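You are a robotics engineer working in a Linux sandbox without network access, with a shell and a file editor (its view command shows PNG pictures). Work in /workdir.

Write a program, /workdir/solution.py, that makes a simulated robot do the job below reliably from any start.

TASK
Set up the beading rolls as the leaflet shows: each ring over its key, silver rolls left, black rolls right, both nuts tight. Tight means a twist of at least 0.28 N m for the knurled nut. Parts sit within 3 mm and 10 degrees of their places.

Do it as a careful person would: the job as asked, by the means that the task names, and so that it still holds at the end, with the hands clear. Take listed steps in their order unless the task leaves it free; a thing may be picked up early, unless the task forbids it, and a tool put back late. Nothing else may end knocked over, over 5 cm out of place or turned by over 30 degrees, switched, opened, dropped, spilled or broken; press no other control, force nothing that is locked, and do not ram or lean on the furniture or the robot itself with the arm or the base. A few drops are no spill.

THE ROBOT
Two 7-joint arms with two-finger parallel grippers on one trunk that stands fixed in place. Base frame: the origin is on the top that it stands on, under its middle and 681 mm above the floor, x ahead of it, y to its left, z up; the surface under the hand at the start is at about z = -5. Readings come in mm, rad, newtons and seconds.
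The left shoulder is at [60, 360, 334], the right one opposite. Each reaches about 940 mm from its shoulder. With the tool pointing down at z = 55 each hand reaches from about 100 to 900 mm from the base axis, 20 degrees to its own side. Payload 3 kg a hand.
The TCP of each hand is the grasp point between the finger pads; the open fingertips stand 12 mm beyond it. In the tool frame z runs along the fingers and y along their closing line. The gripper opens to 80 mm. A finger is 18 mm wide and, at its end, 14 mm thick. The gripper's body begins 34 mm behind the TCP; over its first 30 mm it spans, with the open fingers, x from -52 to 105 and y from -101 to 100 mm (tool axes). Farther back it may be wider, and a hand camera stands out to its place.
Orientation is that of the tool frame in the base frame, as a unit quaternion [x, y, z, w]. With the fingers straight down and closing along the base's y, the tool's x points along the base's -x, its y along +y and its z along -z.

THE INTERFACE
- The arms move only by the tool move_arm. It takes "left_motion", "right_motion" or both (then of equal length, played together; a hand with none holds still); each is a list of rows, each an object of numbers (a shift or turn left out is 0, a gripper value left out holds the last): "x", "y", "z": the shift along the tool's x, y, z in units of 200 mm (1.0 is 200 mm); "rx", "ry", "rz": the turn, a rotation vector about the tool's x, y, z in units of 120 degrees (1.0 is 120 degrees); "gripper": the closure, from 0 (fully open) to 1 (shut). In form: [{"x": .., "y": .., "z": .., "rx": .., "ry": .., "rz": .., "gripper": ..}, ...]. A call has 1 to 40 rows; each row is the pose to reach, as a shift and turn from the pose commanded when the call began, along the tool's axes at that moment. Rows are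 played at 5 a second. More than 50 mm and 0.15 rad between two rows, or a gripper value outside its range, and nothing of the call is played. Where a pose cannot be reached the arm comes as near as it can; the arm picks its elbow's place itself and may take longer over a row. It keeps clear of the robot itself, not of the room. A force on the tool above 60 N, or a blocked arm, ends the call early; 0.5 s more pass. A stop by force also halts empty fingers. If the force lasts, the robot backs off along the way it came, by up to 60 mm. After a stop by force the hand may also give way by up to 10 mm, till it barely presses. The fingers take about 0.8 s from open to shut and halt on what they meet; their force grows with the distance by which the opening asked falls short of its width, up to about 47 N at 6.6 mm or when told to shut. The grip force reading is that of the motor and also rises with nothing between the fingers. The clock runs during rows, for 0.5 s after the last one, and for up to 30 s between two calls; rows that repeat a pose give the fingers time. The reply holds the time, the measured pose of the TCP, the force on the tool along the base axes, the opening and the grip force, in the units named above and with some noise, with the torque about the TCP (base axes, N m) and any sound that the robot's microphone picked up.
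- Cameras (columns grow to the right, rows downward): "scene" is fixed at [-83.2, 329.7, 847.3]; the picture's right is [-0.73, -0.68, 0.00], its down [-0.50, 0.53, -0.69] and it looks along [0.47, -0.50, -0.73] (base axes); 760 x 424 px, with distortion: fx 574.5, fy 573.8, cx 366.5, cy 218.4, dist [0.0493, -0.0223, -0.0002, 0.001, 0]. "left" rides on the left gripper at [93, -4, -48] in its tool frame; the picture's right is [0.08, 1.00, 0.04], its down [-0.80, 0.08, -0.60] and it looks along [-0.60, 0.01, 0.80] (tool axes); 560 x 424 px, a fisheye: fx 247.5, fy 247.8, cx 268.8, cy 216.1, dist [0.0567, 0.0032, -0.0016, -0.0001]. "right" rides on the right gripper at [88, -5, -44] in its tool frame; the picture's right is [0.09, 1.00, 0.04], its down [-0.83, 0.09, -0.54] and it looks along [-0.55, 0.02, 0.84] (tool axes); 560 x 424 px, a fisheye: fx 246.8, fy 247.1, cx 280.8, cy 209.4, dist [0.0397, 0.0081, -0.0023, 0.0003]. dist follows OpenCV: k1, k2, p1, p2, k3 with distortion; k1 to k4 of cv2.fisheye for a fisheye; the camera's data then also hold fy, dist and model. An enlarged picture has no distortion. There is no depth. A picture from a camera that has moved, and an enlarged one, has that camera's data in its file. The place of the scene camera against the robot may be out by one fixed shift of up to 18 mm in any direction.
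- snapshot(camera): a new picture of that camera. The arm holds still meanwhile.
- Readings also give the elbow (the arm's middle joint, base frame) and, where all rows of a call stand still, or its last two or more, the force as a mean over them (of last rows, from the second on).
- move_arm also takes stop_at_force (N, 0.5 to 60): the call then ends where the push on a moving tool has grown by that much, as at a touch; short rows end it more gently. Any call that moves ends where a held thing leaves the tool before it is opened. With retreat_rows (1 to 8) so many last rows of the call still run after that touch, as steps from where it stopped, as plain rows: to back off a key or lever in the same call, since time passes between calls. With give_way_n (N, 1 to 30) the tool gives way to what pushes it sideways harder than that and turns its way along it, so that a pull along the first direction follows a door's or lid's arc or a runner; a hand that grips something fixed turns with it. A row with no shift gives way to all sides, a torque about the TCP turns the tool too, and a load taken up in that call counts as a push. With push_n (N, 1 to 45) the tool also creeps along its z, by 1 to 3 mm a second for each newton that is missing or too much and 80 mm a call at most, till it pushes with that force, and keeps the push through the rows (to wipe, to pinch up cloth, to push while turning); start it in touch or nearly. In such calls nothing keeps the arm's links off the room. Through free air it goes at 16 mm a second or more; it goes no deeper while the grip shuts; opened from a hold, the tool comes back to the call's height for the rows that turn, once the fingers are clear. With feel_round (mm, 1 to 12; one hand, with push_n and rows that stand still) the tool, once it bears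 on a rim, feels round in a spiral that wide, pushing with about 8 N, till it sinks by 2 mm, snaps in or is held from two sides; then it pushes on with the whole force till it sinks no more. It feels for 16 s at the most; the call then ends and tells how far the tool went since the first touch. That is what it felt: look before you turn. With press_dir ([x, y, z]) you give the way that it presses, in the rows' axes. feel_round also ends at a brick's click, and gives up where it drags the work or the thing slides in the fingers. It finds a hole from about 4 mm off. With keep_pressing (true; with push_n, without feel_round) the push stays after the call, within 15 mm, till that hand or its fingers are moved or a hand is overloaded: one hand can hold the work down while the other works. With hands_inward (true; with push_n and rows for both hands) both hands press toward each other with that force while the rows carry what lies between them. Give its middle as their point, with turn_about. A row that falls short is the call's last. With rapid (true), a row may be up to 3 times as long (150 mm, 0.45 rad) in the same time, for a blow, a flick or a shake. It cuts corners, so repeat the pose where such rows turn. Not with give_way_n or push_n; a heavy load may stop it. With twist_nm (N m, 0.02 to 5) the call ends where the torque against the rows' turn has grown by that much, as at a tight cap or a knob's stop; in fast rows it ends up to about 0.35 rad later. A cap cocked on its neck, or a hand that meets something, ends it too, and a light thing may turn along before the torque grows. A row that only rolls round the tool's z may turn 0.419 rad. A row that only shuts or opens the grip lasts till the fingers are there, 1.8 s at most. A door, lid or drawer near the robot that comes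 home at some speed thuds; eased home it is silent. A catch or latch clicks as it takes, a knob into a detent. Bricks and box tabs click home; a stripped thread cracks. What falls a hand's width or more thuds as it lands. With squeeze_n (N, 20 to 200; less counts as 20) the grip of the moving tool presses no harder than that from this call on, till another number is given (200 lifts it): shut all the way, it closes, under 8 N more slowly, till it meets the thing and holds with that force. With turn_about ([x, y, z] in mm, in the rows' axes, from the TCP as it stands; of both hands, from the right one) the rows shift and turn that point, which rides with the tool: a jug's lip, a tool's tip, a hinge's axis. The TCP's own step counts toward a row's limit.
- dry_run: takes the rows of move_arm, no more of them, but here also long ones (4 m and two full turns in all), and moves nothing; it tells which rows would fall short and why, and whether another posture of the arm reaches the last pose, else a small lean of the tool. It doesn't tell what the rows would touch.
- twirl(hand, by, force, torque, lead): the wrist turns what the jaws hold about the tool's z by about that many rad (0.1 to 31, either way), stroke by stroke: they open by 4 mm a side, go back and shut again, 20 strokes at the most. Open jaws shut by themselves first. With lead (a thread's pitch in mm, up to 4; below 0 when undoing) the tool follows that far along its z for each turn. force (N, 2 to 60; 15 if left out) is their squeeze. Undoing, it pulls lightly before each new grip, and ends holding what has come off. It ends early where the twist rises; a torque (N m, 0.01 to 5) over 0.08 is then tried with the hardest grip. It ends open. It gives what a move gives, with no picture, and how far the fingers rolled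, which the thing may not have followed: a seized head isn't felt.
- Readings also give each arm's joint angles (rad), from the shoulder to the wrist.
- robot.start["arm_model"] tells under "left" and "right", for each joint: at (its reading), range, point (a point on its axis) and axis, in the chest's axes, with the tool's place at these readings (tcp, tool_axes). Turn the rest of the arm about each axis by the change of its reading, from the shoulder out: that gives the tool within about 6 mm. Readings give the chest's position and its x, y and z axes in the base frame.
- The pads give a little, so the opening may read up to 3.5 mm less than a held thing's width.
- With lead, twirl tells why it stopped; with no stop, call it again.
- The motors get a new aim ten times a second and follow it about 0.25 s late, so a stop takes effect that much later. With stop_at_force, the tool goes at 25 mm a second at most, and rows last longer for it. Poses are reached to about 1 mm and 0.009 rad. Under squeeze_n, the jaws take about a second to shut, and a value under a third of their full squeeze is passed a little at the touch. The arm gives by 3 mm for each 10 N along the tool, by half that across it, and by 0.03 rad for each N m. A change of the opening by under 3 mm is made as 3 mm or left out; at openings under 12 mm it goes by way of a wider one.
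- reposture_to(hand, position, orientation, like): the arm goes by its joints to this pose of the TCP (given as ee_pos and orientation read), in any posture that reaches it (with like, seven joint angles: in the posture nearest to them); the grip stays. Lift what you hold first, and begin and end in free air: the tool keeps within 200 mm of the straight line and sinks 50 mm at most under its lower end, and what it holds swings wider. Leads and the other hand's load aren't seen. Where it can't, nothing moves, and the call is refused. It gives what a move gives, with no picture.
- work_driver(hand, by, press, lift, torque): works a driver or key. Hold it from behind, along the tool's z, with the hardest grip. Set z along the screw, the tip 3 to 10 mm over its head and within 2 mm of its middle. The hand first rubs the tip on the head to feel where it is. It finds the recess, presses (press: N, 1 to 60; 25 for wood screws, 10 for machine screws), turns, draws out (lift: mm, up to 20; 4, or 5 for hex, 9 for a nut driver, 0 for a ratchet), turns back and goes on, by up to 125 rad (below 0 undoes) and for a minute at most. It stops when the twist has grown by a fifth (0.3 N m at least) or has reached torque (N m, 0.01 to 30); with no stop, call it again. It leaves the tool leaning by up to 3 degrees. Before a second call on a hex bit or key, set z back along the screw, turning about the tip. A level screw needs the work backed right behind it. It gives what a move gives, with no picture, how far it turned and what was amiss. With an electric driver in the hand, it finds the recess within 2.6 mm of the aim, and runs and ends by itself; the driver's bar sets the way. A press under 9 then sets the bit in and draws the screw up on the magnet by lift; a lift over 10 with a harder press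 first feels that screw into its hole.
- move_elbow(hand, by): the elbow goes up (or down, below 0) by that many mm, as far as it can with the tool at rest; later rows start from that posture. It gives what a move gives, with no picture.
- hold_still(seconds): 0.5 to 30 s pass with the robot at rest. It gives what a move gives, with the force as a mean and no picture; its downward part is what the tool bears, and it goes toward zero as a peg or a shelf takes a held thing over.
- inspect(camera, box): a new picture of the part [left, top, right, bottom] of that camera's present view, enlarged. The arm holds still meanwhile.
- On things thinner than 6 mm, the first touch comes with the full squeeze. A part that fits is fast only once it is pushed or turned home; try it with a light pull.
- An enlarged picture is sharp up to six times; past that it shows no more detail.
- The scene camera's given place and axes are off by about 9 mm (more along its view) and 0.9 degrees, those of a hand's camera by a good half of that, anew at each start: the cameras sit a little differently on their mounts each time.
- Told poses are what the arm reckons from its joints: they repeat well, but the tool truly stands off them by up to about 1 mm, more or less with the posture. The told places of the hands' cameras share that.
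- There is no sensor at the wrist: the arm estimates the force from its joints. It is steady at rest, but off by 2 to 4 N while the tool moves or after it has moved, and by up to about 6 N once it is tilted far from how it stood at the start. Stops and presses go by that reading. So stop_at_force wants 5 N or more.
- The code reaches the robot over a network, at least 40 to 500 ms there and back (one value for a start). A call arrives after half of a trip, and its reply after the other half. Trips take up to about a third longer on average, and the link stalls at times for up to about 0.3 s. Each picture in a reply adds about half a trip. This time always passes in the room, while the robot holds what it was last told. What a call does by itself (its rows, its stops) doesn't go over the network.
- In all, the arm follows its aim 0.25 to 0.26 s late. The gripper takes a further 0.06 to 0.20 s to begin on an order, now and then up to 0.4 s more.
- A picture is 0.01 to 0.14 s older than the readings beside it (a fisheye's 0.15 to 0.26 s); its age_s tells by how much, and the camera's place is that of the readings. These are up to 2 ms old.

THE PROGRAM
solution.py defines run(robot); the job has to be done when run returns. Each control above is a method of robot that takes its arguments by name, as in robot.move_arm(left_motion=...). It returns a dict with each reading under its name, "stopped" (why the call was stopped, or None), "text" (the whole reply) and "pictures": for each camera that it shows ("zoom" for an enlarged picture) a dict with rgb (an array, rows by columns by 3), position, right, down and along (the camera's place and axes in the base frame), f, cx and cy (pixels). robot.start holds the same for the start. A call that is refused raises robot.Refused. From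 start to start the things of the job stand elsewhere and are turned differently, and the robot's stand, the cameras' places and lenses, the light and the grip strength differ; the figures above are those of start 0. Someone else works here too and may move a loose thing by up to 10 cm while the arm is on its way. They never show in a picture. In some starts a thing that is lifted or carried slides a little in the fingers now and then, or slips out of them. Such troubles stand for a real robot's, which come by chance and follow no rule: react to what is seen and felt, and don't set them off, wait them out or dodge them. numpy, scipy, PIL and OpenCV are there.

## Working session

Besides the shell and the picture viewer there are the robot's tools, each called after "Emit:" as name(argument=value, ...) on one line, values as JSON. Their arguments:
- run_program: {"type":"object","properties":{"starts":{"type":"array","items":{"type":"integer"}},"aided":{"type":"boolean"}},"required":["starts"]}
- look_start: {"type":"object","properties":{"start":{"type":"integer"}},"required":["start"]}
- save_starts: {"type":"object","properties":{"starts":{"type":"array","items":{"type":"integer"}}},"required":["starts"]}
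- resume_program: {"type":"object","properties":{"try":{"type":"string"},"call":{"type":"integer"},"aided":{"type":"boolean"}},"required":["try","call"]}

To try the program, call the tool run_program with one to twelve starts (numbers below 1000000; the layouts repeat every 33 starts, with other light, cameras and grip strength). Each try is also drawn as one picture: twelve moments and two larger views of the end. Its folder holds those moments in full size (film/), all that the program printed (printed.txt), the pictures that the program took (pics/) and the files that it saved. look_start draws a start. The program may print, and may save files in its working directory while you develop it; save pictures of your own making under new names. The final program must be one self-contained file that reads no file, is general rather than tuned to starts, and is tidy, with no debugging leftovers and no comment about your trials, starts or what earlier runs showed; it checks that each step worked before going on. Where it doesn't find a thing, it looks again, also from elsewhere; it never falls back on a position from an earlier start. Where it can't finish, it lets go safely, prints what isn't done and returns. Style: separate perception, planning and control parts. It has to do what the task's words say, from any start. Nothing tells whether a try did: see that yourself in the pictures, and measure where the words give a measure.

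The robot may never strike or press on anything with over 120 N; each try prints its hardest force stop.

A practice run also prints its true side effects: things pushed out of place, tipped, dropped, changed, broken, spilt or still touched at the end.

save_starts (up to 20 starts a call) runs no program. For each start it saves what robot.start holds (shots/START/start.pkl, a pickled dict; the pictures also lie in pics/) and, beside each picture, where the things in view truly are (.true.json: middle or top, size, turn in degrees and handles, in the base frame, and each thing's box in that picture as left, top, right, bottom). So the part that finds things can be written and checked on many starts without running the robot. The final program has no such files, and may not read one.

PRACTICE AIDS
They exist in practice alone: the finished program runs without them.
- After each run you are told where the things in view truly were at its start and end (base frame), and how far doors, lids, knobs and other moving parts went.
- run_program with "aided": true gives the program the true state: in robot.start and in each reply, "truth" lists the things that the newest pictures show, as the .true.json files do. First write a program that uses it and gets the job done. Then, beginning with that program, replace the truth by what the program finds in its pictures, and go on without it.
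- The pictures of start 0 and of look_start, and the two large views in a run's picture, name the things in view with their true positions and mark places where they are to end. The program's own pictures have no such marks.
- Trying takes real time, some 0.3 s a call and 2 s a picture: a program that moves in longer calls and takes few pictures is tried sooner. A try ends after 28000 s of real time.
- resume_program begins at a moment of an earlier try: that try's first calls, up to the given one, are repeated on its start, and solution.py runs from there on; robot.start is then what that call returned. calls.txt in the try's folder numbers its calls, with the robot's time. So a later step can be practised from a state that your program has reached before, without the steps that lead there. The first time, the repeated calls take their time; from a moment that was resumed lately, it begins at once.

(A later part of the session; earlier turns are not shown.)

```bash
cd /workdir && cat src/26_parts.py src/30_room.py src/40_planner.py
```

```text
# ======================================================================================
# Perception: the loose parts
# ======================================================================================

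@dataclass(frozen=True)
class Kind:
    """What a part looks like. Round parts have one bore; bars have two, `half_span` from their middle."""
    name: str
    colour: str
    height: float
    radius: float
    face: float
    bore: float
    keyway: tuple = None
    half_length: float = 0.0
    half_span: float = 0.0

    def sized(self, fixture):
        s = fixture.scale
        return Kind(self.name, self.colour, self.height * fixture.stretch, self.radius * s, self.face * s,
                    self.bore * s, self.keyway and (self.keyway[0] * s, self.keyway[1] * s),
                    self.half_length * s, self.half_span * s)

    @property
    def is_bar(self):
        return self.half_length > 0

    @property
    def family(self):
        """Kinds that differ in their height alone share a family."""
        return self.name.split()[1]

    def hull(self, margin):
        """Points round the part, this far outside it."""
        rim = replace(self, face=self.radius + margin, half_length=self.half_length and self.half_length + margin)
        top = rim.rim_outline(24)[:, 0]
        return np.concatenate([top, top - self.height * UP])

    def rim_outline(self, count):
        """The outer edge of the top face. A part's frame lies on that face, x toward the keyway or along the bar."""
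        if not self.is_bar:
            return arc_outline(self.face, 0, full_turn(count))
        corners = np.array([(1, 1, 0), (-1, 1, 0), (-1, -1, 0), (1, -1, 0)]) * [self.half_length, self.face, 0]
        return np.concatenate([line_outline(corners[i - 1], corners[i], count // (3 if i % 2 else 6))
                               for i in range(4)])

    def bore_outline(self, count):
        if self.is_bar:
            return np.concatenate([arc_outline(self.bore, 0, full_turn(count // 2), (end * self.half_span, 0))
                                   for end in (1, -1)])
        gap = 0.4 if self.keyway else np.pi / count
        return arc_outline(self.bore, 0, np.linspace(gap, 2 * np.pi - gap, count))

    def keyway_outline(self, count):
        if not self.keyway:
            return np.zeros((0, 2, 3))
        depth, half = self.keyway
        corners = [(self.bore, half, 0), (depth, half, 0), (depth, -half, 0), (self.bore, -half, 0)]
        return np.concatenate([line_outline(a, b, count // 3, 0.2) for a, b in zip(corners, corners[1:])])

    def outline(self, count=48):
        return np.concatenate([self.rim_outline(count), self.bore_outline(count), self.keyway_outline(count // 3)])


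KEYWAY = (13.3, 3.0)
LONG_SPACER = Kind("long spacer", "grey", 26, 17.8, 17.6, 10.4, KEYWAY)
SHORT_SPACER = Kind("short spacer", "grey", 16, 17.8, 17.6, 10.4, KEYWAY)
TRIPLE_RIDGED = Kind("triple ridged roll", "grey", 26, 26.0, 24.0, 10.4, KEYWAY)
TWIN_RIDGED = Kind("twin ridged roll", "grey", 30, 26.5, 24.0, 10.4, KEYWAY)
TRIPLE_GROOVED = Kind("triple grooved roll", "grey", 26, 27.2, 27.0, 10.4, KEYWAY)
TWIN_GROOVED = Kind("twin grooved roll", "grey", 30, 27.2, 27.0, 10.4, KEYWAY)
BUSH = Kind("brass bush", "brass", 16, 19.7, 19.4, 10.4, KEYWAY)
NUT = Kind("knurled nut", "red", 18, 18.0, 17.5, 6.5)
BRIDGE = Kind("steady bridge", "blue", 16, 16.0, 16.0, 6.8, None, 58.0, 36.0)
GUIDE = Kind("rim guide", "orange", 30, 11.0, 11.0, 4.5, None, 55.0, 36.0)
KINDS = (LONG_SPACER, SHORT_SPACER, TRIPLE_RIDGED, TWIN_RIDGED, TRIPLE_GROOVED, TWIN_GROOVED, BUSH, NUT, BRIDGE, GUIDE)


@dataclass(eq=False)
class Part:
    kind: Kind
    pose: Pose
    quality: float = 0.0

    @property
    def solid(self):
        kind, pose = self.kind, self.pose
        if kind.is_bar:
            return Solid(pose.p[:2], pose.p[2], 0, (kind.half_length, kind.radius), pose.yaw)
        return Solid(pose.p[:2], pose.p[2], kind.radius)


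def offsets(**ranges):
    """All combinations of the given values of x, y, z, rx, ry and rz, as rows of six."""
    values = [np.atleast_1d(ranges.get(name, 0.0)) for name in ("x", "y", "z", "rx", "ry", "rz")]
    return np.stack(np.meshgrid(*values, indexing="ij"), -1).reshape(-1, 6)


def about(reach, step):
    return np.arange(-np.ceil(reach / step), np.ceil(reach / step) + 1) * step


def nudged(pose, change, axes):
    return Pose(pose.p + axes @ change[:3], from_rotvec(axes @ change[3:]) @ pose.R)


def search_outline(outline, pose, edge_sets, changes, axes=np.eye(3)):
    """The pose, out of those nudged by `changes` along `axes`, in which an outline lies best on edges."""
    turned = from_rotvec(changes[:, 3:] @ axes.T) @ pose.R
    trials = np.einsum("nij,mkj->nmki", turned, outline)
    trials[:, :, 0] += (pose.p + changes[:, :3] @ axes.T)[:, None]
    scores = sum((edges.support(trials) * edges.view.sample(open_pixels(edges.view), edges.view.project(trials[:, :, 0])))
                 .mean(1) for edges in edge_sets)
    return nudged(pose, changes[scores.argmax()], axes)


def fit_pose(outline, pose, edge_sets, doubt, reaches, axes=np.eye(3)):
    """Refines a pose along those `axes` that have a doubt. Returns it with the outline's support in each view."""
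    free = np.eye(6)[np.flatnonzero(doubt)]
    change, borne = fit_outline(edge_sets, lambda c, _: placed(outline, nudged(pose, c @ free, axes)),
                                np.zeros(len(free)), free @ doubt, reaches)
    return nudged(pose, change @ free, axes), borne


def turn_to_keyway(kind, pose, edge_sets):
    """The ring's pose turned to where its face is broken by the keyway, and how clearly that place stands out."""
    turns = full_turn(180)
    depth, half = kind.keyway
    notch = np.array([(x, y, 0) for x in np.linspace(kind.bore + 0.9, depth - 0.5, 3) for y in about(0.7 * half, 0.35 * half)])
    notches = pose.apply(np.einsum("nij,mj->nmi", rot_z(turns), notch))
    outlines = placed(np.einsum("nij,mkj->nmki", rot_z(turns), kind.keyway_outline(12)), pose)
    score = np.zeros(len(turns))
    for edges in edge_sets:
        view = edges.view
        shade = np.log(view.sample(view.rgb, view.project(notches)).mean((1, 2)) + 12)
        usual = ndimage.median_filter(shade, 61, mode="wrap")
        evidence = np.clip(usual - shade, -0.1, 0.8) + 0.6 * edges.support(outlines).mean(1)
        score += evidence * seen_in(view, notches).all(1) * min(view.pixels_per_mm(pose.p), 3)
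    best = score.argmax()
    rival = score[np.abs(wrap(turns - turns[best])) > 0.6].max()
    return Pose(pose.p, pose.R @ rot_z(turns[best])), 1 - rival / max(score[best], 1e-6)


def locate(kind, pose, edge_sets, reach, rise=3.0):
    """Fits a part that stands upright within `reach` of a pose, its top within about `rise` of that height."""
    sharpness = max(edges.view.pixels_per_mm(pose.p) for edges in edge_sets)
    step = max(1.5 / sharpness, reach / 9)
    plain = np.concatenate([kind.rim_outline(24), kind.bore_outline(16)])
    turns = about(0.08, 0.02) if kind.is_bar else 0.0
    pose = search_outline(plain, pose, edge_sets, offsets(x=about(reach, step), y=about(reach, step), rz=turns))
    plain = np.concatenate([kind.rim_outline(48), kind.bore_outline(48)])
    wide = max(2.5, 1.2 * sharpness)
    pose, borne = fit_pose(plain, pose, edge_sets, np.array([4, 4, rise, 0, 0, 0.1 * kind.is_bar]), (wide, 0.7 * wide, 2))
    if kind.keyway:
        pose, _ = turn_to_keyway(kind, pose, edge_sets)
        pose, _ = fit_pose(kind.keyway_outline(15), pose, edge_sets, np.array([0, 0, 0, 0, 0, 0.1]), (2,))
    support = [np.sqrt(np.nan_to_num(b[:48], nan=0.2).mean() * np.nan_to_num(b[48:], nan=0.2).mean()) for b in borne]
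    return Part(kind, pose, float(np.mean(sorted(support)[-2:])))


def bar_spots(kind, share, grid, pitch):
    labels, count = ndimage.label(ndimage.binary_fill_holes(share > 0.4))
    for label in range(1, count + 1):
        patch = grid[labels == label]
        if 0.45 < len(patch) * pitch ** 2 / (4 * kind.half_length * kind.radius) < 3:
            centre, sides, angle = cv2.minAreaRect(patch[:, :2].astype(np.float32))
            if max(sides) > 1.3 * kind.half_length:
                yield Pose((*centre, patch[0, 2]), rot_z(angle * DEG + (sides[0] < sides[1]) * np.pi / 2))


def ring_spots(kind, share, grid, pitch):
    kernels = [ring_kernel(a / pitch, b / pitch) for a, b in ((kind.bore, kind.face), (kind.radius + 3, kind.radius + 10))]
    score = cv2.filter2D(share, -1, kernels[0]) - cv2.filter2D(share, -1, kernels[1])
    peaks = (score == ndimage.maximum_filter(score, int(2 * kind.radius / pitch))) & (score > 0.22)
    return [Pose(point) for point in grid[peaks]]


class PartFinder:
    """Finds the parts that stand on the bench in a set of views."""

    PITCH = 3.0

    def __init__(self, views, palette, fixture):
        self.views, self.palette, self.fixture = views, palette, fixture
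        self.edges = {}

    def face_share(self, view, name, kind, pose):
        """The middle value of a colour image over the top face."""
        if kind.is_bar:
            face = segment((-0.6 * kind.half_span, 0, 0), (0.6 * kind.half_span, 0, 0), 16)
        else:
            face = circle((kind.bore + 2 * kind.face) / 3, 0, full_turn(16))
        return float(np.median(view.sample(self.palette.shares(view)[name], view.project(pose.apply(face)))))

    def mat_round(self, view, kind, pose):
        pixels = view.project(pose.apply(kind.hull(8)[:24]))
        return float(view.sample(self.palette.shares(view)["mat"], pixels).mean())

    def clear_views(self, kind, pose):
        """The best few views that show the kind's colour at a pose, with mat round it."""
        views = [view for view in self.views if seen_in(view, pose.p, 0.8 * kind.face * view.pixels_per_mm(pose.p))
                 and self.face_share(view, kind.colour, kind, pose) > 0.4 and self.mat_round(view, kind, pose) > 0.3]
        return sorted(views, key=lambda v: -v.pixels_per_mm(pose.p) * unit(v.pose.p - pose.p)[2] ** 3)[:5]

    def spots(self, kinds, x_range, y_range):
        """Each kind with the places where a patch of its colour and size shows at the height of its top."""
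        for colour, height in dict.fromkeys((kind.colour, kind.height) for kind in kinds):
            grid = bench_grid(x_range, y_range, self.fixture.bench_z + height, self.PITCH)
            share, _ = mean_over_views(self.views, [self.palette.shares(v)[colour] for v in self.views], grid)
            share *= self.fixture.plate.distance_in_plan(grid) > 4
            for kind in (k for k in kinds if (k.colour, k.height) == (colour, height)):
                for spot in (bar_spots if kind.is_bar else ring_spots)(kind, share, grid, self.PITCH):
                    yield kind, spot

    def examine(self, kind, spot):
        views = self.clear_views(kind, spot)
        if not views:
            return None
        edge_sets = [self.edges.get(view) or self.edges.setdefault(view, Edges(view)) for view in views]
        part = locate(kind, spot, edge_sets, 7)
        rise = part.pose.p[2] - spot.p[2]
        lightness = np.median([self.face_share(view, "lightness", kind, part.pose) for view in views])
        part.info = (round(part.quality, 2), round(float(rise), 1), round(float(lightness), 2), len(views)) #dev
        part.quality *= 1 - min((rise / 20) ** 2, 1)
        if kind.family in ("ridged", "grooved"):
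            part.quality *= 1 - 0.5 * abs(ramp(lightness, 0.8, 1.15) - (kind.family == "ridged"))
        part.pose = part.pose.raised(-rise)
        return part

    def find(self, kinds, x_range, y_range):
        """All that looks like a part of these kinds within the ranges, the clearest first."""
        parts = filter(None, (self.examine(*spot) for spot in self.spots(kinds, x_range, y_range)))
        found = []
        for part in sorted(parts, key=lambda p: -p.quality):
            if part.quality > 0.35 and all(other.solid.distance_in_plan(part.pose.p) > 8 for other in found):
                found.append(part)
        return found


# ======================================================================================
# Perception: what stands in the way
# ======================================================================================

class Room:
    """The bench, its walls and the things on it.

    The base and the parts are solids. Other things are not told apart: all space up to their
    greatest height counts as taken until a camera has seen the mat through it.
    """

    CELL = 8.0
    LOW, HIGH = np.array([-72.0, -1104.0, 0.0]), np.array([960.0, 720.0, 320.0])

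    def __init__(self, shoulders):
        steps = [np.arange(low, high, self.CELL, dtype=np.float32) for low, high in zip(self.LOW, self.HIGH)]
        self.cells = np.stack(np.meshgrid(*steps, indexing="ij"), -1)
        self.unseen = np.ones(self.cells.shape[:3], bool)
        self.sights = {}
        self.mounts = [mount_solid(shoulder) for shoulder in shoulders]
        self.fixed, self.mounted, self.loose = [], [], []
        self.bench_z = 0.0
        self.walls = [(np.array([1.0, 0, 0]), 720.0), (np.array([0, -1.0, 0]), 560.0)]
        self.excused_below = np.zeros(self.cells.shape[:2])
        self.excused_below[self.cells[:, :, 0, 0] < 20] = np.inf
        for solid in self.mounts + MAST_SOLIDS:
            self.excuse(solid, 60, np.inf)
        self.update()

    def excuse(self, solid, margin, headroom):
        """Notes that what hides the mat round a solid is that solid itself."""
        near = solid.distance_in_plan(self.cells[:, :, 0]) < margin
        self.excused_below[near] = np.maximum(self.excused_below[near], solid.top + headroom)

    def add_fixture(self, fixture):
        self.bench_z = fixture.bench_z
        self.fixed = fixture.solids()
        self.excuse(fixture.plate, 12, np.inf)
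        self.excuse(fixture.plate, 32, 40)

    def carve(self, view, palette):
        """Frees the cells through which a view shows the mat or a part that stands on it."""
        mat = cv2.medianBlur((palette.shares(view)["mat"] > 0.5).astype(np.uint8), 5)
        for part in self.loose:
            corners = part.pose.apply(part.kind.hull(4))
            if (view.pose.local(corners)[:, 2] > 50).all():
                cv2.fillConvexPoly(mat, cv2.convexHull(view.project(corners).round().astype(np.int32)), 1)
        mat[open_pixels(view) < 0.5] = 0
        mat[[0, -1]] = mat[:, [0, -1]] = 0
        inside = cv2.distanceTransform(mat, cv2.DIST_L2, 3) / view.lens.focal[0]

        def shows_mat(points):
            local = view.pose.local(points)
            return view.sample(inside, view.lens.pixels(local)) * local[..., 2] > 0.6 * self.CELL

        self.unseen[self.unseen] = ~shows_mat(self.cells[self.unseen])
        ground = self.cells[:, :, 0]
        steepness = unit(view.pose.p - ground)[..., 2] * seen_in(view, ground, 8)
        self.sights[tuple(view.told.p)] = steepness.astype(np.float32), shows_mat(ground)

    def forget_views(self):
        self.unseen[:], self.sights = True, {}

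    def find_walls(self, yaw):
        """Puts walls along the far and the right edge of the mat as far as it has been seen."""
        mat = ndimage.binary_opening(np.any([shown for _, shown in self.sights.values()], 0), iterations=2)
        labels, _ = ndimage.label(ndimage.binary_dilation(mat, iterations=6))
        points = self.cells[:, :, 0][mat & (labels == np.bincount(labels[mat]).argmax())]
        self.walls = [(normal, (points @ normal).max() + self.CELL) for normal in (rot_z(yaw)[:, 0], -rot_z(yaw)[:, 1])]

    def update(self):
        """Works out the distance to the taken cells: those that rise from where the mat is covered."""
        covered = np.ones(self.cells.shape[:2], bool)
        if self.sights:
            steepness, shown = (np.array(stack) for stack in zip(*self.sights.values()))
            among_steepest = steepness >= np.maximum(np.sort(steepness, 0)[-3:][0], 0.85 * steepness.max(0))
            covered = ndimage.binary_dilation((among_steepest & ~shown).any(0), iterations=2)
        for part in self.loose:
            self.excuse(part.solid, 22, 30)
        taken = self.unseen & covered[..., None] & (self.cells[..., 2] >= self.excused_below[..., None])
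        for level in range(4, taken.shape[2]):
            taken[:, :, level] &= ndimage.binary_dilation(taken[:, :, level - 2:level].any(2))
        self.heights = np.where(taken, self.cells[..., 2], -1).max(2)
        levels = np.arange(self.cells.shape[2] + 16) * self.CELL
        self.field = ndimage.distance_transform_edt(levels > self.heights[..., None]).astype(np.float32) * self.CELL

    def distance_to_walls(self, points):
        return np.min([offset - points @ normal for normal, offset in self.walls], 0)

    def distance(self, points, ignore=()):
        """The distance from each point to the nearest thing, leaving out the parts in `ignore`."""
        index = np.moveaxis((points - self.LOW) / self.CELL, -1, 0)
        beyond = np.maximum(np.maximum(self.LOW - points, points - self.HIGH), 0).max(-1)
        gap = np.maximum(ndimage.map_coordinates(self.field, index, order=1, mode="nearest"), beyond)
        gap = np.minimum(gap, self.distance_to_walls(points))
        if BENCH not in ignore:
            gap = np.minimum(gap, points[..., 2] - self.bench_z)
        solids = self.mounts + self.fixed + [part.solid for part in self.mounted + self.loose if part not in ignore]
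        for solid in solids:
            near = (points[..., 2] < solid.top + 100) & (np.abs(points[..., :2] - solid.centre[:2]).max(-1) < solid.reach + 100)
            if near.any():
                gap[near] = np.minimum(gap[near], solid.distance(points[near]))
        return gap


BENCH = "the bench top"

# ======================================================================================
# Planning: room for the arms, and their postures
# ======================================================================================

HAND_BALLS = np.array(
    [(x, y, -46, 14) for x in (-8, 8) for y in np.linspace(-90, 90, 11)]
    + [(0, y, -78, 27) for y in np.linspace(-78, 78, 7)]
    + [(0, y, -118, 26) for y in (-78, -50, 50, 78)]
    + [(-41, y, z, 18) for y in (-10, 10) for z in (-55, -70)]
    + [(92, -2, -66, 27), (62, 0, -80, 11), (44, 0, -86, 11)]
    + [(0, 0, z, 48) for z in (-128, -160, -192, -222)], float)

ARM_BALLS = [
    (0, "shoulder", [(0, 70, 0, 62), (0, -70, 0, 62), (0, -35, -80, 62)]),
    (2, "shoulder", [(0, 0, 115, 72), (0, 0, 195, 62), (40, 30, 260, 62)]),
    (3, "elbow", [(0, 55, 0, 58), (0, -55, 0, 58), (-60, -20, 65, 62), (-82, 0, 140, 60)]),
    (4, "wrist", [(0, 10, -190, 58), (0, 65, -130, 45), (0, 90, -65, 42), (0, 80, 0, 55)]),
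    (5, "wrist", [(0, 0, 0, 55), (-45, 0, 0, 50)])]
NEAR_SHOULDER, NEAR_WRIST = slice(0, 4), slice(-4, None)

PARKED = np.array([0, -0.6, 0, 1.6, 0, 1.7, 0.0])
TRAVEL_GAP = 25.0


def finger_balls(opening):
    half = opening / 2
    return np.array([(x, s * (half + out), z, r) for s in (-1, 1) for x in (-3.5, 3.5)
                     for out, z, r in ((7, 5, 7.5), (7, -5, 7.5), (16, -17, 8), (20, -28, 8))], float)


def place_balls(balls, p, R):
    """The middles of balls, given in a frame, for a batch of poses of that frame."""
    return p[..., None, :] + balls[:, :3] @ np.swapaxes(R, -1, -2)


class Planner:
    """Chooses postures that keep an arm off the room, the other arm and itself."""

    def __init__(self, arms, room, joints_of):
        self.arms = arms
        self.room = room
        self.joints_of = joints_of
        self.resting = {hand: self.body_balls(hand, joints_of(hand)) for hand in HANDS}

    def arm_balls(self, hand, q):
        arm = self.arms[hand]
        axes, elbow, wrist, tcp = arm.chain(q)
        origins = {"shoulder": np.broadcast_to(arm.shoulder, elbow.shape), "elbow": elbow, "wrist": wrist}
        links = [(np.array(balls) * [1, arm.sense[0], 1, 1], origins[at], axes[i]) for i, at, balls in ARM_BALLS]
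        middles = np.concatenate([place_balls(*link) for link in links], -2)
        return middles, np.concatenate([link[0][:, 3] for link in links]), tcp, axes[6]

    def body_balls(self, hand, q):
        """A few large balls that hold the whole arm with its hand."""
        hand_balls = np.array([(0, 60, -65, 65), (0, -60, -65, 65), (0, 0, -25, 55), (85, 0, -66, 38),
                               (0, 0, -140, 60), (0, 0, -215, 55)], float)
        middles, radii, tcp, axes = self.arm_balls(hand, q)
        return np.concatenate([middles, place_balls(hand_balls, tcp, axes)], -2), np.r_[radii, hand_balls[:, 3]]

    def note_resting(self, hand):
        """Notes the posture in which an arm waits while the other one works."""
        self.resting[hand] = self.body_balls(hand, self.joints_of(hand))

    def distance_to_robot(self, hand, points):
        """The distance to the mast and to the other arm with its pedestal."""
        other = other_hand(hand)
        middles, radii = self.resting[other]
        square = (points ** 2).sum(-1)[..., None] - 2 * points @ middles.T + (middles ** 2).sum(-1)
        gap = (np.sqrt(np.maximum(square, 0)) - radii).min(-1) - 10
        for solid in MAST_SOLIDS + pedestal_solids(self.arms[other].shoulder):
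            gap = np.minimum(gap, solid.distance(points))
        return gap

    def distance(self, hand, points, ignore=()):
        gap = np.minimum(self.room.distance(points, ignore), self.distance_to_robot(hand, points))
        for solid in pedestal_solids(self.arms[hand].shoulder):
            gap = np.minimum(gap, solid.distance(points))
        return gap

    def tool_gap(self, hand, p, R, balls, ignore=()):
        """The room round balls that ride with the tool, for a batch of tool poses."""
        return (self.distance(hand, place_balls(balls, p, R), ignore) - balls[:, 3]).min(-1)

    def arm_gap(self, hand, q):
        """The room round the links of an arm, and between its hand and its shoulder."""
        middles, radii, tcp, axes = self.arm_balls(hand, q.reshape(-1, 7))
        outer = np.minimum(self.room.distance(middles[:, 4:]), self.distance_to_robot(hand, middles[:, 4:]))
        wrist = self.distance(hand, middles[:, NEAR_WRIST]) - radii[NEAR_WRIST]
        far = np.concatenate([middles[:, NEAR_WRIST], place_balls(HAND_BALLS[22:], tcp, axes)], 1)
        far_radii = np.r_[radii[NEAR_WRIST], HAND_BALLS[22:, 3]]
        own = np.linalg.norm(far[:, :, None] - middles[:, None, NEAR_SHOULDER], axis=-1)
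        own = (own - far_radii[:, None] - radii[NEAR_SHOULDER]).min((1, 2))
        return np.minimum.reduce([(outer - radii[4:]).min(-1), wrist.min(-1), own + 10]).reshape(q.shape[:-1])

    def posture_cost(self, hand, q, then=()):
        """How awkward postures are, with those in the poses `then` that follow; infinite if they won't do."""
        arm = self.arms[hand]
        strain, gap, slack = arm.strain(q), self.arm_gap(hand, q), arm.slack(q)
        for p, R in then:
            q = arm.follow(q, p, R)
            missed = np.linalg.norm(arm.chain(q)[3] - p, axis=-1) > 1
            strain, gap = np.maximum(strain, arm.strain(q)), np.minimum(gap, self.arm_gap(hand, q))
            slack = np.where(missed, -1, np.minimum(slack, arm.slack(q)))
        return np.where((gap > 8) & (slack > 0.04), strain + 4 * np.exp(-np.maximum(gap, 0) / 20), np.inf)

    def best_postures(self, hand, p, R, then=()):
        """For each pose the best posture from which the straight moves `then` can follow, and its cost."""
        arm = self.arms[hand]
        best, cost = np.zeros((len(p), 7)), np.full(len(p), np.inf)
        q, index = arm.postures(p, R, samples=72 if len(p) > 20 else 240)
        if not len(q):
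            return best, cost
        order = np.lexsort((arm.strain(q), index))
        q, index = q[order], index[order]
        rank = np.arange(len(q)) - np.searchsorted(index, index)
        tried = np.isin(rank, (0, 1, 3, 7, 12, 18, 26, 36)) if len(p) > 20 else rank % 2 == 0
        q, index = q[tried], index[tried]
        each = self.posture_cost(hand, q, [(next_p[index], next_R[index]) for next_p, next_R in then])
        for i in np.argsort(-each):
            best[index[i]], cost[index[i]] = q[i], each[i]
        return best, cost

    def look_postures(self, hand, mount, eyes, target, balls, yaws=None):
        """Postures, best first with their costs, that put the camera at one of `eyes`, facing `target`."""
        yaws = np.arange(-180, 180, 20) * DEG if yaws is None else yaws
        sight = mount.R @ [0, -np.sin(SIGHT_RISE), np.cos(SIGHT_RISE)]
        upright = tool_axes(np.asarray(yaws), np.arctan2(-sight[0], sight[2]))
        p, R = [], []
        for eye in eyes:
            swing = Rotation.align_vectors([unit(np.subtract(target, eye))], [-UP])[0].as_matrix()
            R.append(swing @ upright)
            p.append(eye - R[-1] @ mount.p)
        p, R = np.concatenate(p), np.concatenate(R)
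        preference = np.repeat(np.arange(len(eyes)), len(yaws)) * 0.05
        roomy = self.tool_gap(hand, p, R, balls) > TRAVEL_GAP
        if not roomy.any():
            return []
        q, cost = self.best_postures(hand, p[roomy], R[roomy])
        cost += preference[roomy] + 0.25 * np.abs(q - self.joints_of(hand)).max(-1)
        return [(cost[i], q[i]) for i in np.argsort(cost) if np.isfinite(cost[i])]
```

```bash
cd /workdir && cat src/42_router.py src/44_grips.py src/50_control.py src/54_mover.py
```

```text
# ======================================================================================
# Planning: ways through the room
# ======================================================================================

ALOFT = 430.0  # with the tool this high an arm is over all things and may change its posture freely


def pose_numbers(pose):
    """A tool pose as place, lean from the vertical and yaw, so that it can be turned either way round."""
    back = -pose.R[:, 2]
    lean = unit(np.cross(UP, back)) * np.arccos(np.clip(back[2], -1, 1))
    return np.r_[pose.p, lean[:2], Pose(R=from_rotvec(-lean) @ pose.R @ rot_y(np.pi)).yaw]


def poses_of(numbers):
    return numbers[..., :3], from_rotvec(numbers[..., 3:] * [1, 1, 0]) @ tool_axes(numbers[..., 5])


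def leg_lengths(corners):
    """The lengths between corners, a turn counting as 250 mm for each rad."""
    legs = np.diff(corners, axis=-2)
    return np.maximum(np.linalg.norm(legs[..., :3], axis=-1), 250 * np.linalg.norm(legs[..., 3:], axis=-1))


@dataclass
class Way:
    """Straight tool moves through four corners (pose numbers), and the posture in which they end."""
    corners: np.ndarray
    posture: np.ndarray

    def poses(self, step):
        counts = np.ceil(leg_lengths(self.corners) / step - 0.02).astype(int)
        legs = [np.linspace(a, b, count + 1)[1:] for a, b, count in zip(self.corners, self.corners[1:], counts)]
        return [Pose(*poses_of(numbers)) for numbers in np.concatenate(legs)]


class Router:
    """Finds ways of straight tool moves near the bench, and joint routes between postures aloft."""

    def __init__(self, planner):
        self.planner = planner
        self.random = np.random.default_rng(0)

    def best_way(self, hand, q, corners, balls, then=(), limit=np.inf, gap=TRAVEL_GAP):
        """The best of several ways from q that is free and ends in a posture that costs less than `limit`."""
        planner, arm = self.planner, self.planner.arms[hand]
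        legs = [np.linspace(corners[:, i], corners[:, i + 1], count, False, axis=1) for i, count in enumerate((9, 22, 9))]
        numbers = np.concatenate(legs + [corners[:, 3:]], 1)
        p, R = poses_of(numbers)
        postures = [np.tile(q, (len(p), 1))]
        for i in range(1, p.shape[1]):
            postures.append(arm.follow(postures[-1], p[:, i], R[:, i], rounds=2))
        postures = np.stack(postures, 1)
        sound = ((arm.slack(postures).min(1) > min(0.04, arm.slack(q) - 0.005))
                 & (np.abs(np.diff(postures, axis=1)).max((1, 2)) < 0.4)
                 & (np.linalg.norm(arm.chain(postures)[3] - p, axis=-1).max(1) < 2))
        ending = planner.posture_cost(hand, postures[:, -1], [(pose.p, pose.R) for pose in then])
        cost = ending + 0.3 * arm.strain(postures).max(1) + (leg_lengths(corners).sum(1) + p[..., 2].mean(1)) / 400
        gone = np.pad(np.cumsum(leg_lengths(numbers), 1), ((0, 0), (1, 0)))
        for i in sorted(np.flatnonzero(sound & (ending < limit)), key=cost.__getitem__):
            leeway = 0.25 * np.maximum(np.array([gone[i], gone[i, -1] - gone[i]]) - 40, 0) - 2

            def enough(room):
                return (room >= np.minimum((room[[0, -1], None] + leeway).min(0), gap)).all()

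            if enough(planner.tool_gap(hand, p[i], R[i], balls)) and enough(planner.arm_gap(hand, postures[i])):
                return Way(corners[i], postures[i, -1])
        return None

    def scattered(self, starts, ends, spread):
        """Ways from starts to ends with two corners at random between them."""
        count = len(starts)
        shares = self.random.uniform(0, 1, (count, 2, 3)) ** 3 * 0.7
        shares = np.repeat(np.abs(shares - [[0], [1]]), (3, 2, 1), axis=2)
        inner = starts[:, None] + shares * (ends - starts)[:, None]
        inner += self.random.normal(0, spread, inner.shape) * self.random.uniform(0, 1, (count, 2, 1)) * [1, 1, 0, 0.002, 0.002, 0.004]
        lowest = np.maximum(starts[:, 2], ends[:, 2])[:, None]
        level = lowest + self.random.uniform(0, 1, (count, 1)) ** 2 * np.maximum(ALOFT + 50 - lowest, 0)
        inner[..., 2] += (level - inner[..., 2]) * np.minimum(self.random.uniform(0, 1.6, (count, 2)), 1)
        return np.concatenate([starts[:, None], inner, ends[:, None]], 1)

    def way_to(self, hand, q, start, goal, balls, then=(), limit=np.inf):
        """A way from the posture q, with the tool at `start`, to a tool pose; None if none is found."""
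        a, b = pose_numbers(start), pose_numbers(goal)
        turn = wrap(b[5] - a[5])
        ends = np.array([np.r_[b[:5], a[5] + t] for t in (turn, turn, turn - np.copysign(2 * np.pi, turn))] * 25)
        for spread, gap in ((0, TRAVEL_GAP), (80, TRAVEL_GAP), (150, TRAVEL_GAP), (100, 15), (180, 15)):
            corners = self.scattered(np.tile(a, (len(ends), 1)), ends, spread)
            corners[0] = a, a, ends[0], ends[0]
            way = self.best_way(hand, q, corners, balls, then, limit, gap)
            if way:
                return way
        return None

    def way_up(self, hand, q, start, balls):
        """A way from the posture q, with the tool at `start`, to any pose aloft; None if none is found."""
        starts = np.tile(pose_numbers(start), (75, 1))
        middle = np.r_[self.planner.arms[hand].shoulder[:2] * [1, 0.6] + [360, 0], ALOFT, 0, 0, 0]
        for spread, gap in ((0, TRAVEL_GAP), (80, TRAVEL_GAP), (150, TRAVEL_GAP), (100, 15), (180, 15), (60, 6), (150, 6)):
            ends = starts + (middle - starts) * self.random.uniform(0, 1, (len(starts), 1)) * [1, 1, 0, 1, 1, 0]
            ends += self.random.normal(0, spread, ends.shape) * [0.5, 0.5, 0, 0, 0, 0.005]
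            ends[:, 2] = ALOFT + 10
            way = self.best_way(hand, q, self.scattered(starts, ends, spread), balls, gap=gap)
            if way and self.planner.tool_gap(hand, *poses_of(way.corners[-1]), balls) > TRAVEL_GAP:
                return way
        return None

    def route_aloft(self, hand, start, goal, balls, roundabout=False):
        """Postures to go through, joints moving evenly between them, to get to `goal`; None if none are found."""
        arm = self.planner.arms[hand]

        def room(q):
            axes, _, _, tcp = arm.chain(q)
            gap = np.minimum(self.planner.arm_gap(hand, q), self.planner.tool_gap(hand, tcp, axes[6], balls))
            return np.minimum(gap, tcp[:, 2] - ALOFT + 60)

        wanted = min(room(np.array([start, goal])).min(), TRAVEL_GAP) - 2
        for attempt in range(int(roundabout), 120):
            blend = self.random.dirichlet([1, 1, 1], 7).T * [start, goal, PARKED]
            via = np.clip(blend.sum(0) + self.random.normal(0, attempt / 200, 7), arm.low + 0.1, arm.high - 0.1)
            stops = [start, via, goal] if attempt else [start, goal]
            if all(room(np.linspace(a, b, 50)).min() >= wanted for a, b in zip(stops, stops[1:])):
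                return [q for a, b in zip(stops, stops[1:]) for q in self.nearly_straight(arm, a, b)]
        return None

    def nearly_straight(self, arm, a, b):
        """Splits a joint move till the tool keeps near a straight line in each piece, as reposture_to wants."""
        tcp = arm.chain(np.linspace(a, b, 21))[3]
        stray = np.linalg.norm(tcp[:, None] - segment(tcp[0], tcp[-1], 21), axis=-1).min(1).max()
        if stray < 150 and tcp[:, 2].min() > min(tcp[0, 2], tcp[-1, 2]) - 30:
            return [b]
        return self.nearly_straight(arm, a, (a + b) / 2) + self.nearly_straight(arm, (a + b) / 2, b)


# ======================================================================================
# Planning: seats, grips and places to set a part down
# ======================================================================================

LEAFLET_RINGS = [(LONG_SPACER, LONG_SPACER), (TRIPLE_RIDGED, TRIPLE_GROOVED), (SHORT_SPACER, SHORT_SPACER),
                 (TWIN_RIDGED, TWIN_GROOVED), (BUSH, BUSH)]

FINGERTIP = 12.0
PALM_DEPTH = 30.0  # how far past the TCP a shaft may reach toward the palm
HOVER = 70.0
GUIDE_PITCH = 52 * DEG


@dataclass
class Seat:
    """Where a part's top face is to end, and the height of the tips that its bores go over on the way."""
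    kind: Kind
    pose: Pose
    tip_z: float
    side: int = 0

    @property
    def name(self):
        return {LEFT: "left ", RIGHT: "right ", 0: ""}[self.side] + self.kind.name

    def above_tips(self, gap):
        return self.pose.raised(self.tip_z + gap + self.kind.height - self.pose.p[2])

    def release(self, grip):
        """The lowest pose to which a hand with this grip can lead the part."""
        if self.kind.is_bar:
            return self.pose
        return self.pose.raised(max(self.tip_z - PALM_DEPTH - grip.p[2] - self.pose.p[2], 0))


def leaflet_seats(fixture):
    """The seats of all parts, in the order of the leaflet's steps."""
    def seat(kind, x, side, foot, turn, tip):
        pose = Pose(fixture.point(x, side * fixture.HALF_SPAN, foot + kind.height), fixture.pose.R @ rot_z(turn))
        return Seat(kind.sized(fixture), pose, fixture.point(0, 0, tip)[2], side)

    seats, level = [], 0.0
    for layer in LEAFLET_RINGS + [(BRIDGE,), (NUT, NUT)]:
        for kind, side in zip(layer, (LEFT, RIGHT) if len(layer) == 2 else (0,)):
            seats.append(seat(kind, fixture.SHAFT_X, side, level, np.pi if side else np.pi / 2, fixture.SHAFT_TOP))
        level += layer[0].height
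    return seats + [seat(GUIDE, fixture.PIN_X, 0, 0.0, np.pi / 2, fixture.PIN_TOP)]


def plain_grips(kind, pitches):
    """Tool poses, in the part's frame, that take it across its middle."""
    grips = []
    for pitch in pitches:
        reach_down = FINGERTIP * np.cos(pitch) + 9 * abs(np.sin(pitch))
        z = max(reach_down + 2.5 - kind.height, -3.0)
        grips += [Pose((0, 0, z), tool_axes(yaw, pitch)) for yaw in full_turn(2 if kind.is_bar else 36)]
    return grips


def fitting_grips(kind):
    """The grips with which a part can be put in its seat.

    The rim guide goes in below the stacks, so it is held by one end with the hand leaning away from them.
    """
    if kind.name != GUIDE.name:
        return plain_grips(kind, [0.0])
    return [Pose(R=rot_z(turn)) @ Pose((kind.half_length - 4.5, 0, 21 - kind.height), tool_axes(0.0, GUIDE_PITCH))
            for turn in (0, np.pi)]


def fetching_grips(kind, cramped):
    """The grips with which a part can be moved on the bench; many more of them for a cramped place."""
    pitches = (0, 6, -6, 11, -11, 16, -16, 21, -21, 27, -26, 35, 44) if cramped else (0, 12, -12, 24, -22)
    grips = plain_grips(kind, np.array(pitches) * DEG)
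    shifts = np.array([0, -0.35, 0.35, -0.7, 0.7]) * kind.half_length if kind.is_bar else (0, -3.5, 3.5)
    return [grip.shifted(shift * unit(grip.R[:, 0] * [1, 1, 0])) for shift in shifts[:5 if cramped else 1] for grip in grips]


def approach_opening(kind):
    return min(2 * kind.radius + 11, 80.0)


def part_balls(kind, pose):
    """Balls that hold a part, in the frame in which its pose is given."""
    along = np.linspace(-1, 1, 5 if kind.is_bar else 1) * max(kind.half_length - 0.6 * kind.radius, 0)
    middles = pose.apply([(x, 0, -kind.height / 2) for x in along])
    return np.c_[middles, np.full(len(along), np.hypot(kind.radius, kind.height / 2))]


def stacked(poses):
    return np.array([pose.p for pose in poses]), np.array([pose.R for pose in poses])


@dataclass
class Approach:
    """A posture from which a hand goes straight down to a tool pose."""
    hand: str
    posture: np.ndarray
    tool: Pose
    cost: float


class GripPlanner:
    """Chooses the hand and the grip for a part, and where to set it down when no grip serves all the way."""

    def __init__(self, planner):
        self.planner = planner
        self.room = planner.room

    def descents(self, hand, tools, rise, opening=None, ignore=()):
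        """An approach to each tool pose from `rise` above it. With an opening, the hand's room counts too."""
        p, R = stacked(tools)
        cost, postures = np.zeros(len(p)), np.zeros((len(p), 7))
        if opening is not None:
            levels = p + np.linspace(0, rise, 4)[:, None, None] * UP
            for balls, least, wanted in ((finger_balls(opening), 1.0, 4.0), (HAND_BALLS, 4.0, 15.0)):
                gap = self.planner.tool_gap(hand, levels, R, balls, (BENCH, *ignore)).min(0)
                cost += np.where(gap > least, 3 * np.exp(-np.maximum(gap, 0) / wanted), np.inf)
        roomy = np.isfinite(cost)
        if roomy.any():
            p, R = p[roomy], R[roomy]
            postures[roomy], strain = self.planner.best_postures(hand, p + rise * UP, R, [(p + rise / 2 * UP, R), (p, R)])
            cost[roomy] += strain
        return [Approach(hand, *each) for each in zip(postures, tools, cost)]

    def picks(self, hand, part, grips, pose=None):
        tools = [(pose or part.pose) @ grip for grip in grips]
        return self.descents(hand, tools, HOVER, approach_opening(part.kind), (part,))

    def fittings(self, hand, seat, grips):
        """For each grip the best approach to a seat. A bar may go in either way round, a nut any way."""
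        turns = [0.0] if seat.kind.keyway else full_turn(2 if seat.kind.is_bar else 24 if len(grips) == 1 else 3)
        release = seat.release(grips[0])
        rise = seat.above_tips(30).p[2] - release.p[2]
        options = [self.descents(hand, [release @ Pose(R=rot_z(turn)) @ grip for grip in grips], rise) for turn in turns]
        for option in itertools.chain(*options):
            if not seat.kind.is_bar:
                option.cost += 1.5 * (option.tool.R[:, 1] @ seat.pose.R[:, 1]) ** 6
        return [min(each, key=lambda option: option.cost) for each in zip(*options)]

    def change_cost(self, approach):
        return 0.15 * np.abs(approach.posture - self.planner.joints_of(approach.hand)).max()

    def direct(self, part, seat):
        """The best pick after which the same hand can fit the part; None if there is none."""
        grips, options = fitting_grips(part.kind), []
        for hand in HANDS:
            for pick, fitting in zip(self.picks(hand, part, grips), self.fittings(hand, seat, grips)):
                options.append(replace(pick, cost=pick.cost + fitting.cost + self.change_cost(pick)))
        return cheapest(options)

    def fetch(self, part):
        """The best pick just to move the part; None if there is none."""
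        options = []
        for cramped in (False, True):
            grips = fetching_grips(part.kind, cramped)
            for hand in HANDS:
                for pick, grip in zip(self.picks(hand, part, grips), grips):
                    off_centre = np.hypot(*grip.p[:2]) / max(part.kind.half_length, 12)
                    options.append(replace(pick, cost=pick.cost + 2 * (np.pi - grip.tilt) + 2 * off_centre))
            if min(option.cost for option in options) < 4:
                break
        return cheapest(options)

    def free_spots(self, kind):
        """Places on the bench with room for a part and a hand, well apart from each other, the roomiest first."""
        grid = bench_grid((200, 620), (-760, 420), self.room.bench_z + 4, 20).reshape(-1, 3)
        room = self.room.distance(grid, (BENCH,))
        high = self.room.distance(grid + 110 * UP, (BENCH,))
        merit = np.minimum(np.minimum(room - kind.half_length, 90) + 0.3 * np.minimum(high, 150), 1000) - 0.04 * np.abs(grid[:, 1])
        spots = []
        for i in np.argsort(-merit):
            if room[i] > max(kind.radius, kind.half_length) + 14 and all(np.linalg.norm(grid[i] - s) > 70 for s in spots):
                spots.append(grid[i])
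        return [spot + (kind.height - 4) * UP for spot in spots]

    def staging(self, hand, kind, grip, seat):
        """The best approach to set a held part down so that a hand can then take it to its seat."""
        grips = fitting_grips(kind)
        fit_costs = {h: np.array([f.cost for f in self.fittings(h, seat, grips)]) for h in HANDS}
        turns, options = full_turn(36 if kind.is_bar else 12), []
        for count, spot in enumerate(self.free_spots(kind), 1):
            part = Part(kind, Pose(spot))
            poses = [Pose(spot, rot_z(turn)) for turn in turns]
            onward = np.full(len(turns), np.inf)
            for h in HANDS:
                if kind.is_bar:
                    costs = [p.cost for p in self.picks(h, part, [Pose(R=pose.R) @ g for pose in poses for g in grips])]
                    costs = np.reshape(costs, (len(turns), -1))
                else:
                    costs = [p.cost for p in self.picks(h, part, grips)]
                    costs = np.array([np.roll(costs, -i * len(grips) // len(turns)) for i in range(len(turns))])
                onward = np.minimum(onward, (costs + fit_costs[h]).min(1))
            downs = self.descents(hand, [pose @ grip for pose in poses], HOVER, approach_opening(kind))
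            options += [replace(down, cost=down.cost + cost) for down, cost in zip(downs, onward)]
            if count >= 8 and cheapest(options):
                break
        return cheapest(options)


def cheapest(approaches):
    return min((a for a in approaches if np.isfinite(a.cost)), key=lambda a: a.cost, default=None)

# ======================================================================================
# Control
# ======================================================================================

class Rig:
    """The robot's controls in terms of poses in the base frame."""

    FULL_OPENING = 80.0

    def __init__(self, robot):
        self.robot = robot
        self.readings = dict(robot.start)
        self.arms = {h: Arm(robot.start["arm_model"][h], robot.start["chest position"]) for h in HANDS}
        self.cameras = {h: HandCamera(robot.start["pictures"][h], self.pose(h)) for h in HANDS}
        self.aim = {h: self.pose(h) for h in HANDS}
        self.at_rest = True

    def pose(self, hand):
        axes = Rotation.from_quat(self.readings[hand + "_orientation"]).as_matrix()
        return Pose(self.readings[hand + "_ee_pos"], axes)

    def joints(self, hand):
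        return np.array(self.readings[hand + "_joint angles"], float)

    def opening(self, hand):
        return float(self.readings[hand + "_gripper_width"])

    def force(self, hand):
        return np.array(self.readings[hand + "_ft_force"], float)

    def torque(self, hand):
        return np.array(self.readings[hand + "_wrist_torque"], float)

    def call(self, control, **arguments):
        reply = getattr(self.robot, control)(**arguments)
        self.readings.update(reply)
        self.at_rest = control == "hold_still"
        return reply

    def rows(self, hand, poses, step, turn):
        """Rows that lead straight from pose to pose, at most `step` mm and `turn` rad each."""
        rows, last = [], self.aim[hand]
        for pose in poses:
            distance, angle = last.gap(pose)
            count = int(max(distance / step, angle / turn) - 1e-6) + 1
            for k in range(1, count + 1):
                change = self.aim[hand].inverse() @ last.toward(pose, k / count)
                values = np.r_[change.p / 200, to_rotvec(change.R) / (120 * DEG)]
                rows.append(dict(zip(("x", "y", "z", "rx", "ry", "rz"), values.tolist())))
            last = pose
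        return rows

    def move(self, hand, *poses, step=25.0, turn=0.12, **options):
        """Moves the tool straight through the poses; tells why it stopped early, or None."""
        rows = self.rows(hand, poses, step, turn)
        while len(rows) > 40:
            step, turn = step * 1.1, turn * 1.1
            rows = self.rows(hand, poses, step, turn)
        reply = self.call("move_arm", **{hand + "_motion": rows}, **options)
        strayed = reply["stopped"] or "push_n" in options or "give_way_n" in options
        self.aim[hand] = self.pose(hand) if strayed or self.pose(hand).gap(poses[-1])[0] > 12 else poses[-1]
        self.check_hold(reply)
        return reply["stopped"]

    def is_at(self, hand, pose):
        distance, angle = self.pose(hand).gap(pose)
        return distance < 4 and angle < 0.04

    def hop(self, hand, q):
        """Goes to a posture with the joints moving evenly; tells whether the tool got there."""
        pose = self.arms[hand].pose(q)
        try:
            reply = self.call("reposture_to", hand=hand, position=pose.p.tolist(),
                              orientation=Rotation.from_matrix(pose.R).as_quat().tolist(), like=q.tolist())
        except self.robot.Refused:
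            return False
        arrived = not reply["stopped"] and self.is_at(hand, pose)
        self.aim[hand] = pose if arrived else self.pose(hand)
        self.check_hold(reply)
        return arrived

    @staticmethod
    def check_hold(reply):
        if "left the tool" in (reply["stopped"] or ""):
            raise Slipped("the part slipped out of the fingers")

    def set_opening(self, hand, opening, **options):
        closure = float(np.clip(1 - opening / self.FULL_OPENING, 0, 1))
        self.call("move_arm", **{hand + "_motion": [{"gripper": closure}] * 2}, **options)
        return self.opening(hand)

    def rest(self, seconds=0.5):
        self.call("hold_still", seconds=seconds)

    def look(self, hand, point, radius):
        """An enlarged picture of what lies within `radius` of a point."""
        if not self.at_rest:
            self.rest()
        camera = self.cameras[hand]
        seen = (self.pose(hand) @ camera.mount).local(point)
        half = np.clip(camera.lens.focal[0] * np.arctan(radius / np.linalg.norm(seen)), 30, 165)
        middle = np.clip(camera.lens.pixels(seen), half, camera.lens.size - half)
        box = np.r_[middle - half, middle + half].round().astype(int).tolist()
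        return View(self.robot.inspect(camera=hand, box=box)["pictures"]["zoom"], camera, self.opening(hand))



class Mover:
    """Takes the arms through the room, one at a time, while the other waits high up."""

    def __init__(self, rig, planner):
        self.rig = rig
        self.planner = planner
        self.router = Router(planner)
        self.loads = {hand: np.zeros((0, 4)) for hand in HANDS}

    def balls(self, hand):
        return np.concatenate([HAND_BALLS, finger_balls(self.rig.opening(hand)), self.loads[hand]])

    def follow(self, hand, way):
        """Moves along a way, more slowly with a load; tells whether the tool got to its end."""
        step = 25.0 if len(self.loads[hand]) else 35.0
        poses = way.poses(step)
        for first in range(0, len(poses), 36):
            piece = poses[first:first + 36]
            stopped = self.rig.move(hand, *piece, step=49, turn=0.149)
            if stopped or not self.rig.is_at(hand, piece[-1]):
                log('WAY FAILED', hand, stopped, self.rig.pose(hand).gap(piece[-1])) #dev
                return False
        log('way', hand, len(poses), way.corners[:, :3].round().astype(int).tolist(), 'off', np.abs(self.rig.joints(hand) - way.posture).max(), self.rig.joints(hand)) #dev
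        return True

    def rise(self, hand):
        for _ in range(4):
            if self.rig.pose(hand).p[2] > ALOFT:
                return
            way = self.router.way_up(hand, self.rig.joints(hand), self.rig.aim[hand], self.balls(hand))
            if way:
                self.follow(hand, way)
            else:
                self.rig.move(hand, self.rig.aim[hand].raised(40), stop_at_force=12)
        if self.rig.pose(hand).p[2] < ALOFT:
            raise Blocked(f"the {hand} arm found no way up")

    def change_posture(self, hand, goal):
        """Goes by the joints to a posture aloft."""
        self.rise(hand)
        for attempt in range(4):
            route = self.router.route_aloft(hand, self.rig.joints(hand), goal, self.balls(hand), attempt > 1)
            if route and all(self.rig.hop(hand, q) for q in route) and np.abs(self.rig.joints(hand) - goal).max() < 0.25:
                log('hop', hand, len(route), np.abs(self.rig.joints(hand) - goal).max(), goal) #dev
                return
        raise Blocked(f"the {hand} arm cannot change its posture")

    def park(self, hand):
        if np.abs(self.rig.joints(hand) - PARKED).max() > 0.25:
            self.change_posture(hand, PARKED)
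        self.planner.note_resting(hand)

    def travel(self, hand, posture, then=()):
        """Takes the tool to where it is in a posture, in that or another one from which the moves `then` can follow."""
        rig, router, balls = self.rig, self.router, self.balls(hand)
        self.park(other_hand(hand))
        goal = rig.arms[hand].pose(posture)
        if goal.p[2] > ALOFT:
            return self.change_posture(hand, posture)
        planned = self.planner.posture_cost(hand, posture[None], [(pose.p, pose.R) for pose in then])[0]
        limit = planned + (5.0 if len(self.loads[hand]) else 1.0)
        for _ in range(4):
            way = router.way_to(hand, rig.joints(hand), rig.aim[hand], goal, balls, then, limit)
            if way is None:
                back = router.way_up(hand, posture, goal, balls)
                if back:
                    self.change_posture(hand, back.posture)
                    way = router.best_way(hand, rig.joints(hand), back.corners[None, ::-1], balls, then, gap=6)
            if way and self.follow(hand, way):
                return None
            limit = np.inf
        raise Blocked(f"the {hand} arm found no way")

    def approach(self, plan):
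        hover = self.rig.arms[plan.hand].pose(plan.posture)
        self.travel(plan.hand, plan.posture, [hover.toward(plan.tool, 0.5), plan.tool])

    def look_from(self, eyes, target, radius, hands=HANDS, yaws=None):
        """A view of what lies round a target from one of these places; None if no arm gets there."""
        options = [(cost, hand, q) for hand in hands for cost, q in self.planner.look_postures(
            hand, self.rig.cameras[hand].mount, np.array(eyes, float), target, self.balls(hand), yaws)[:2]]
        for _, hand, q in sorted(options, key=lambda option: option[0]):
            try:
                self.travel(hand, q)
                return self.rig.look(hand, target, radius)
            except Blocked:
                continue
        return None
```

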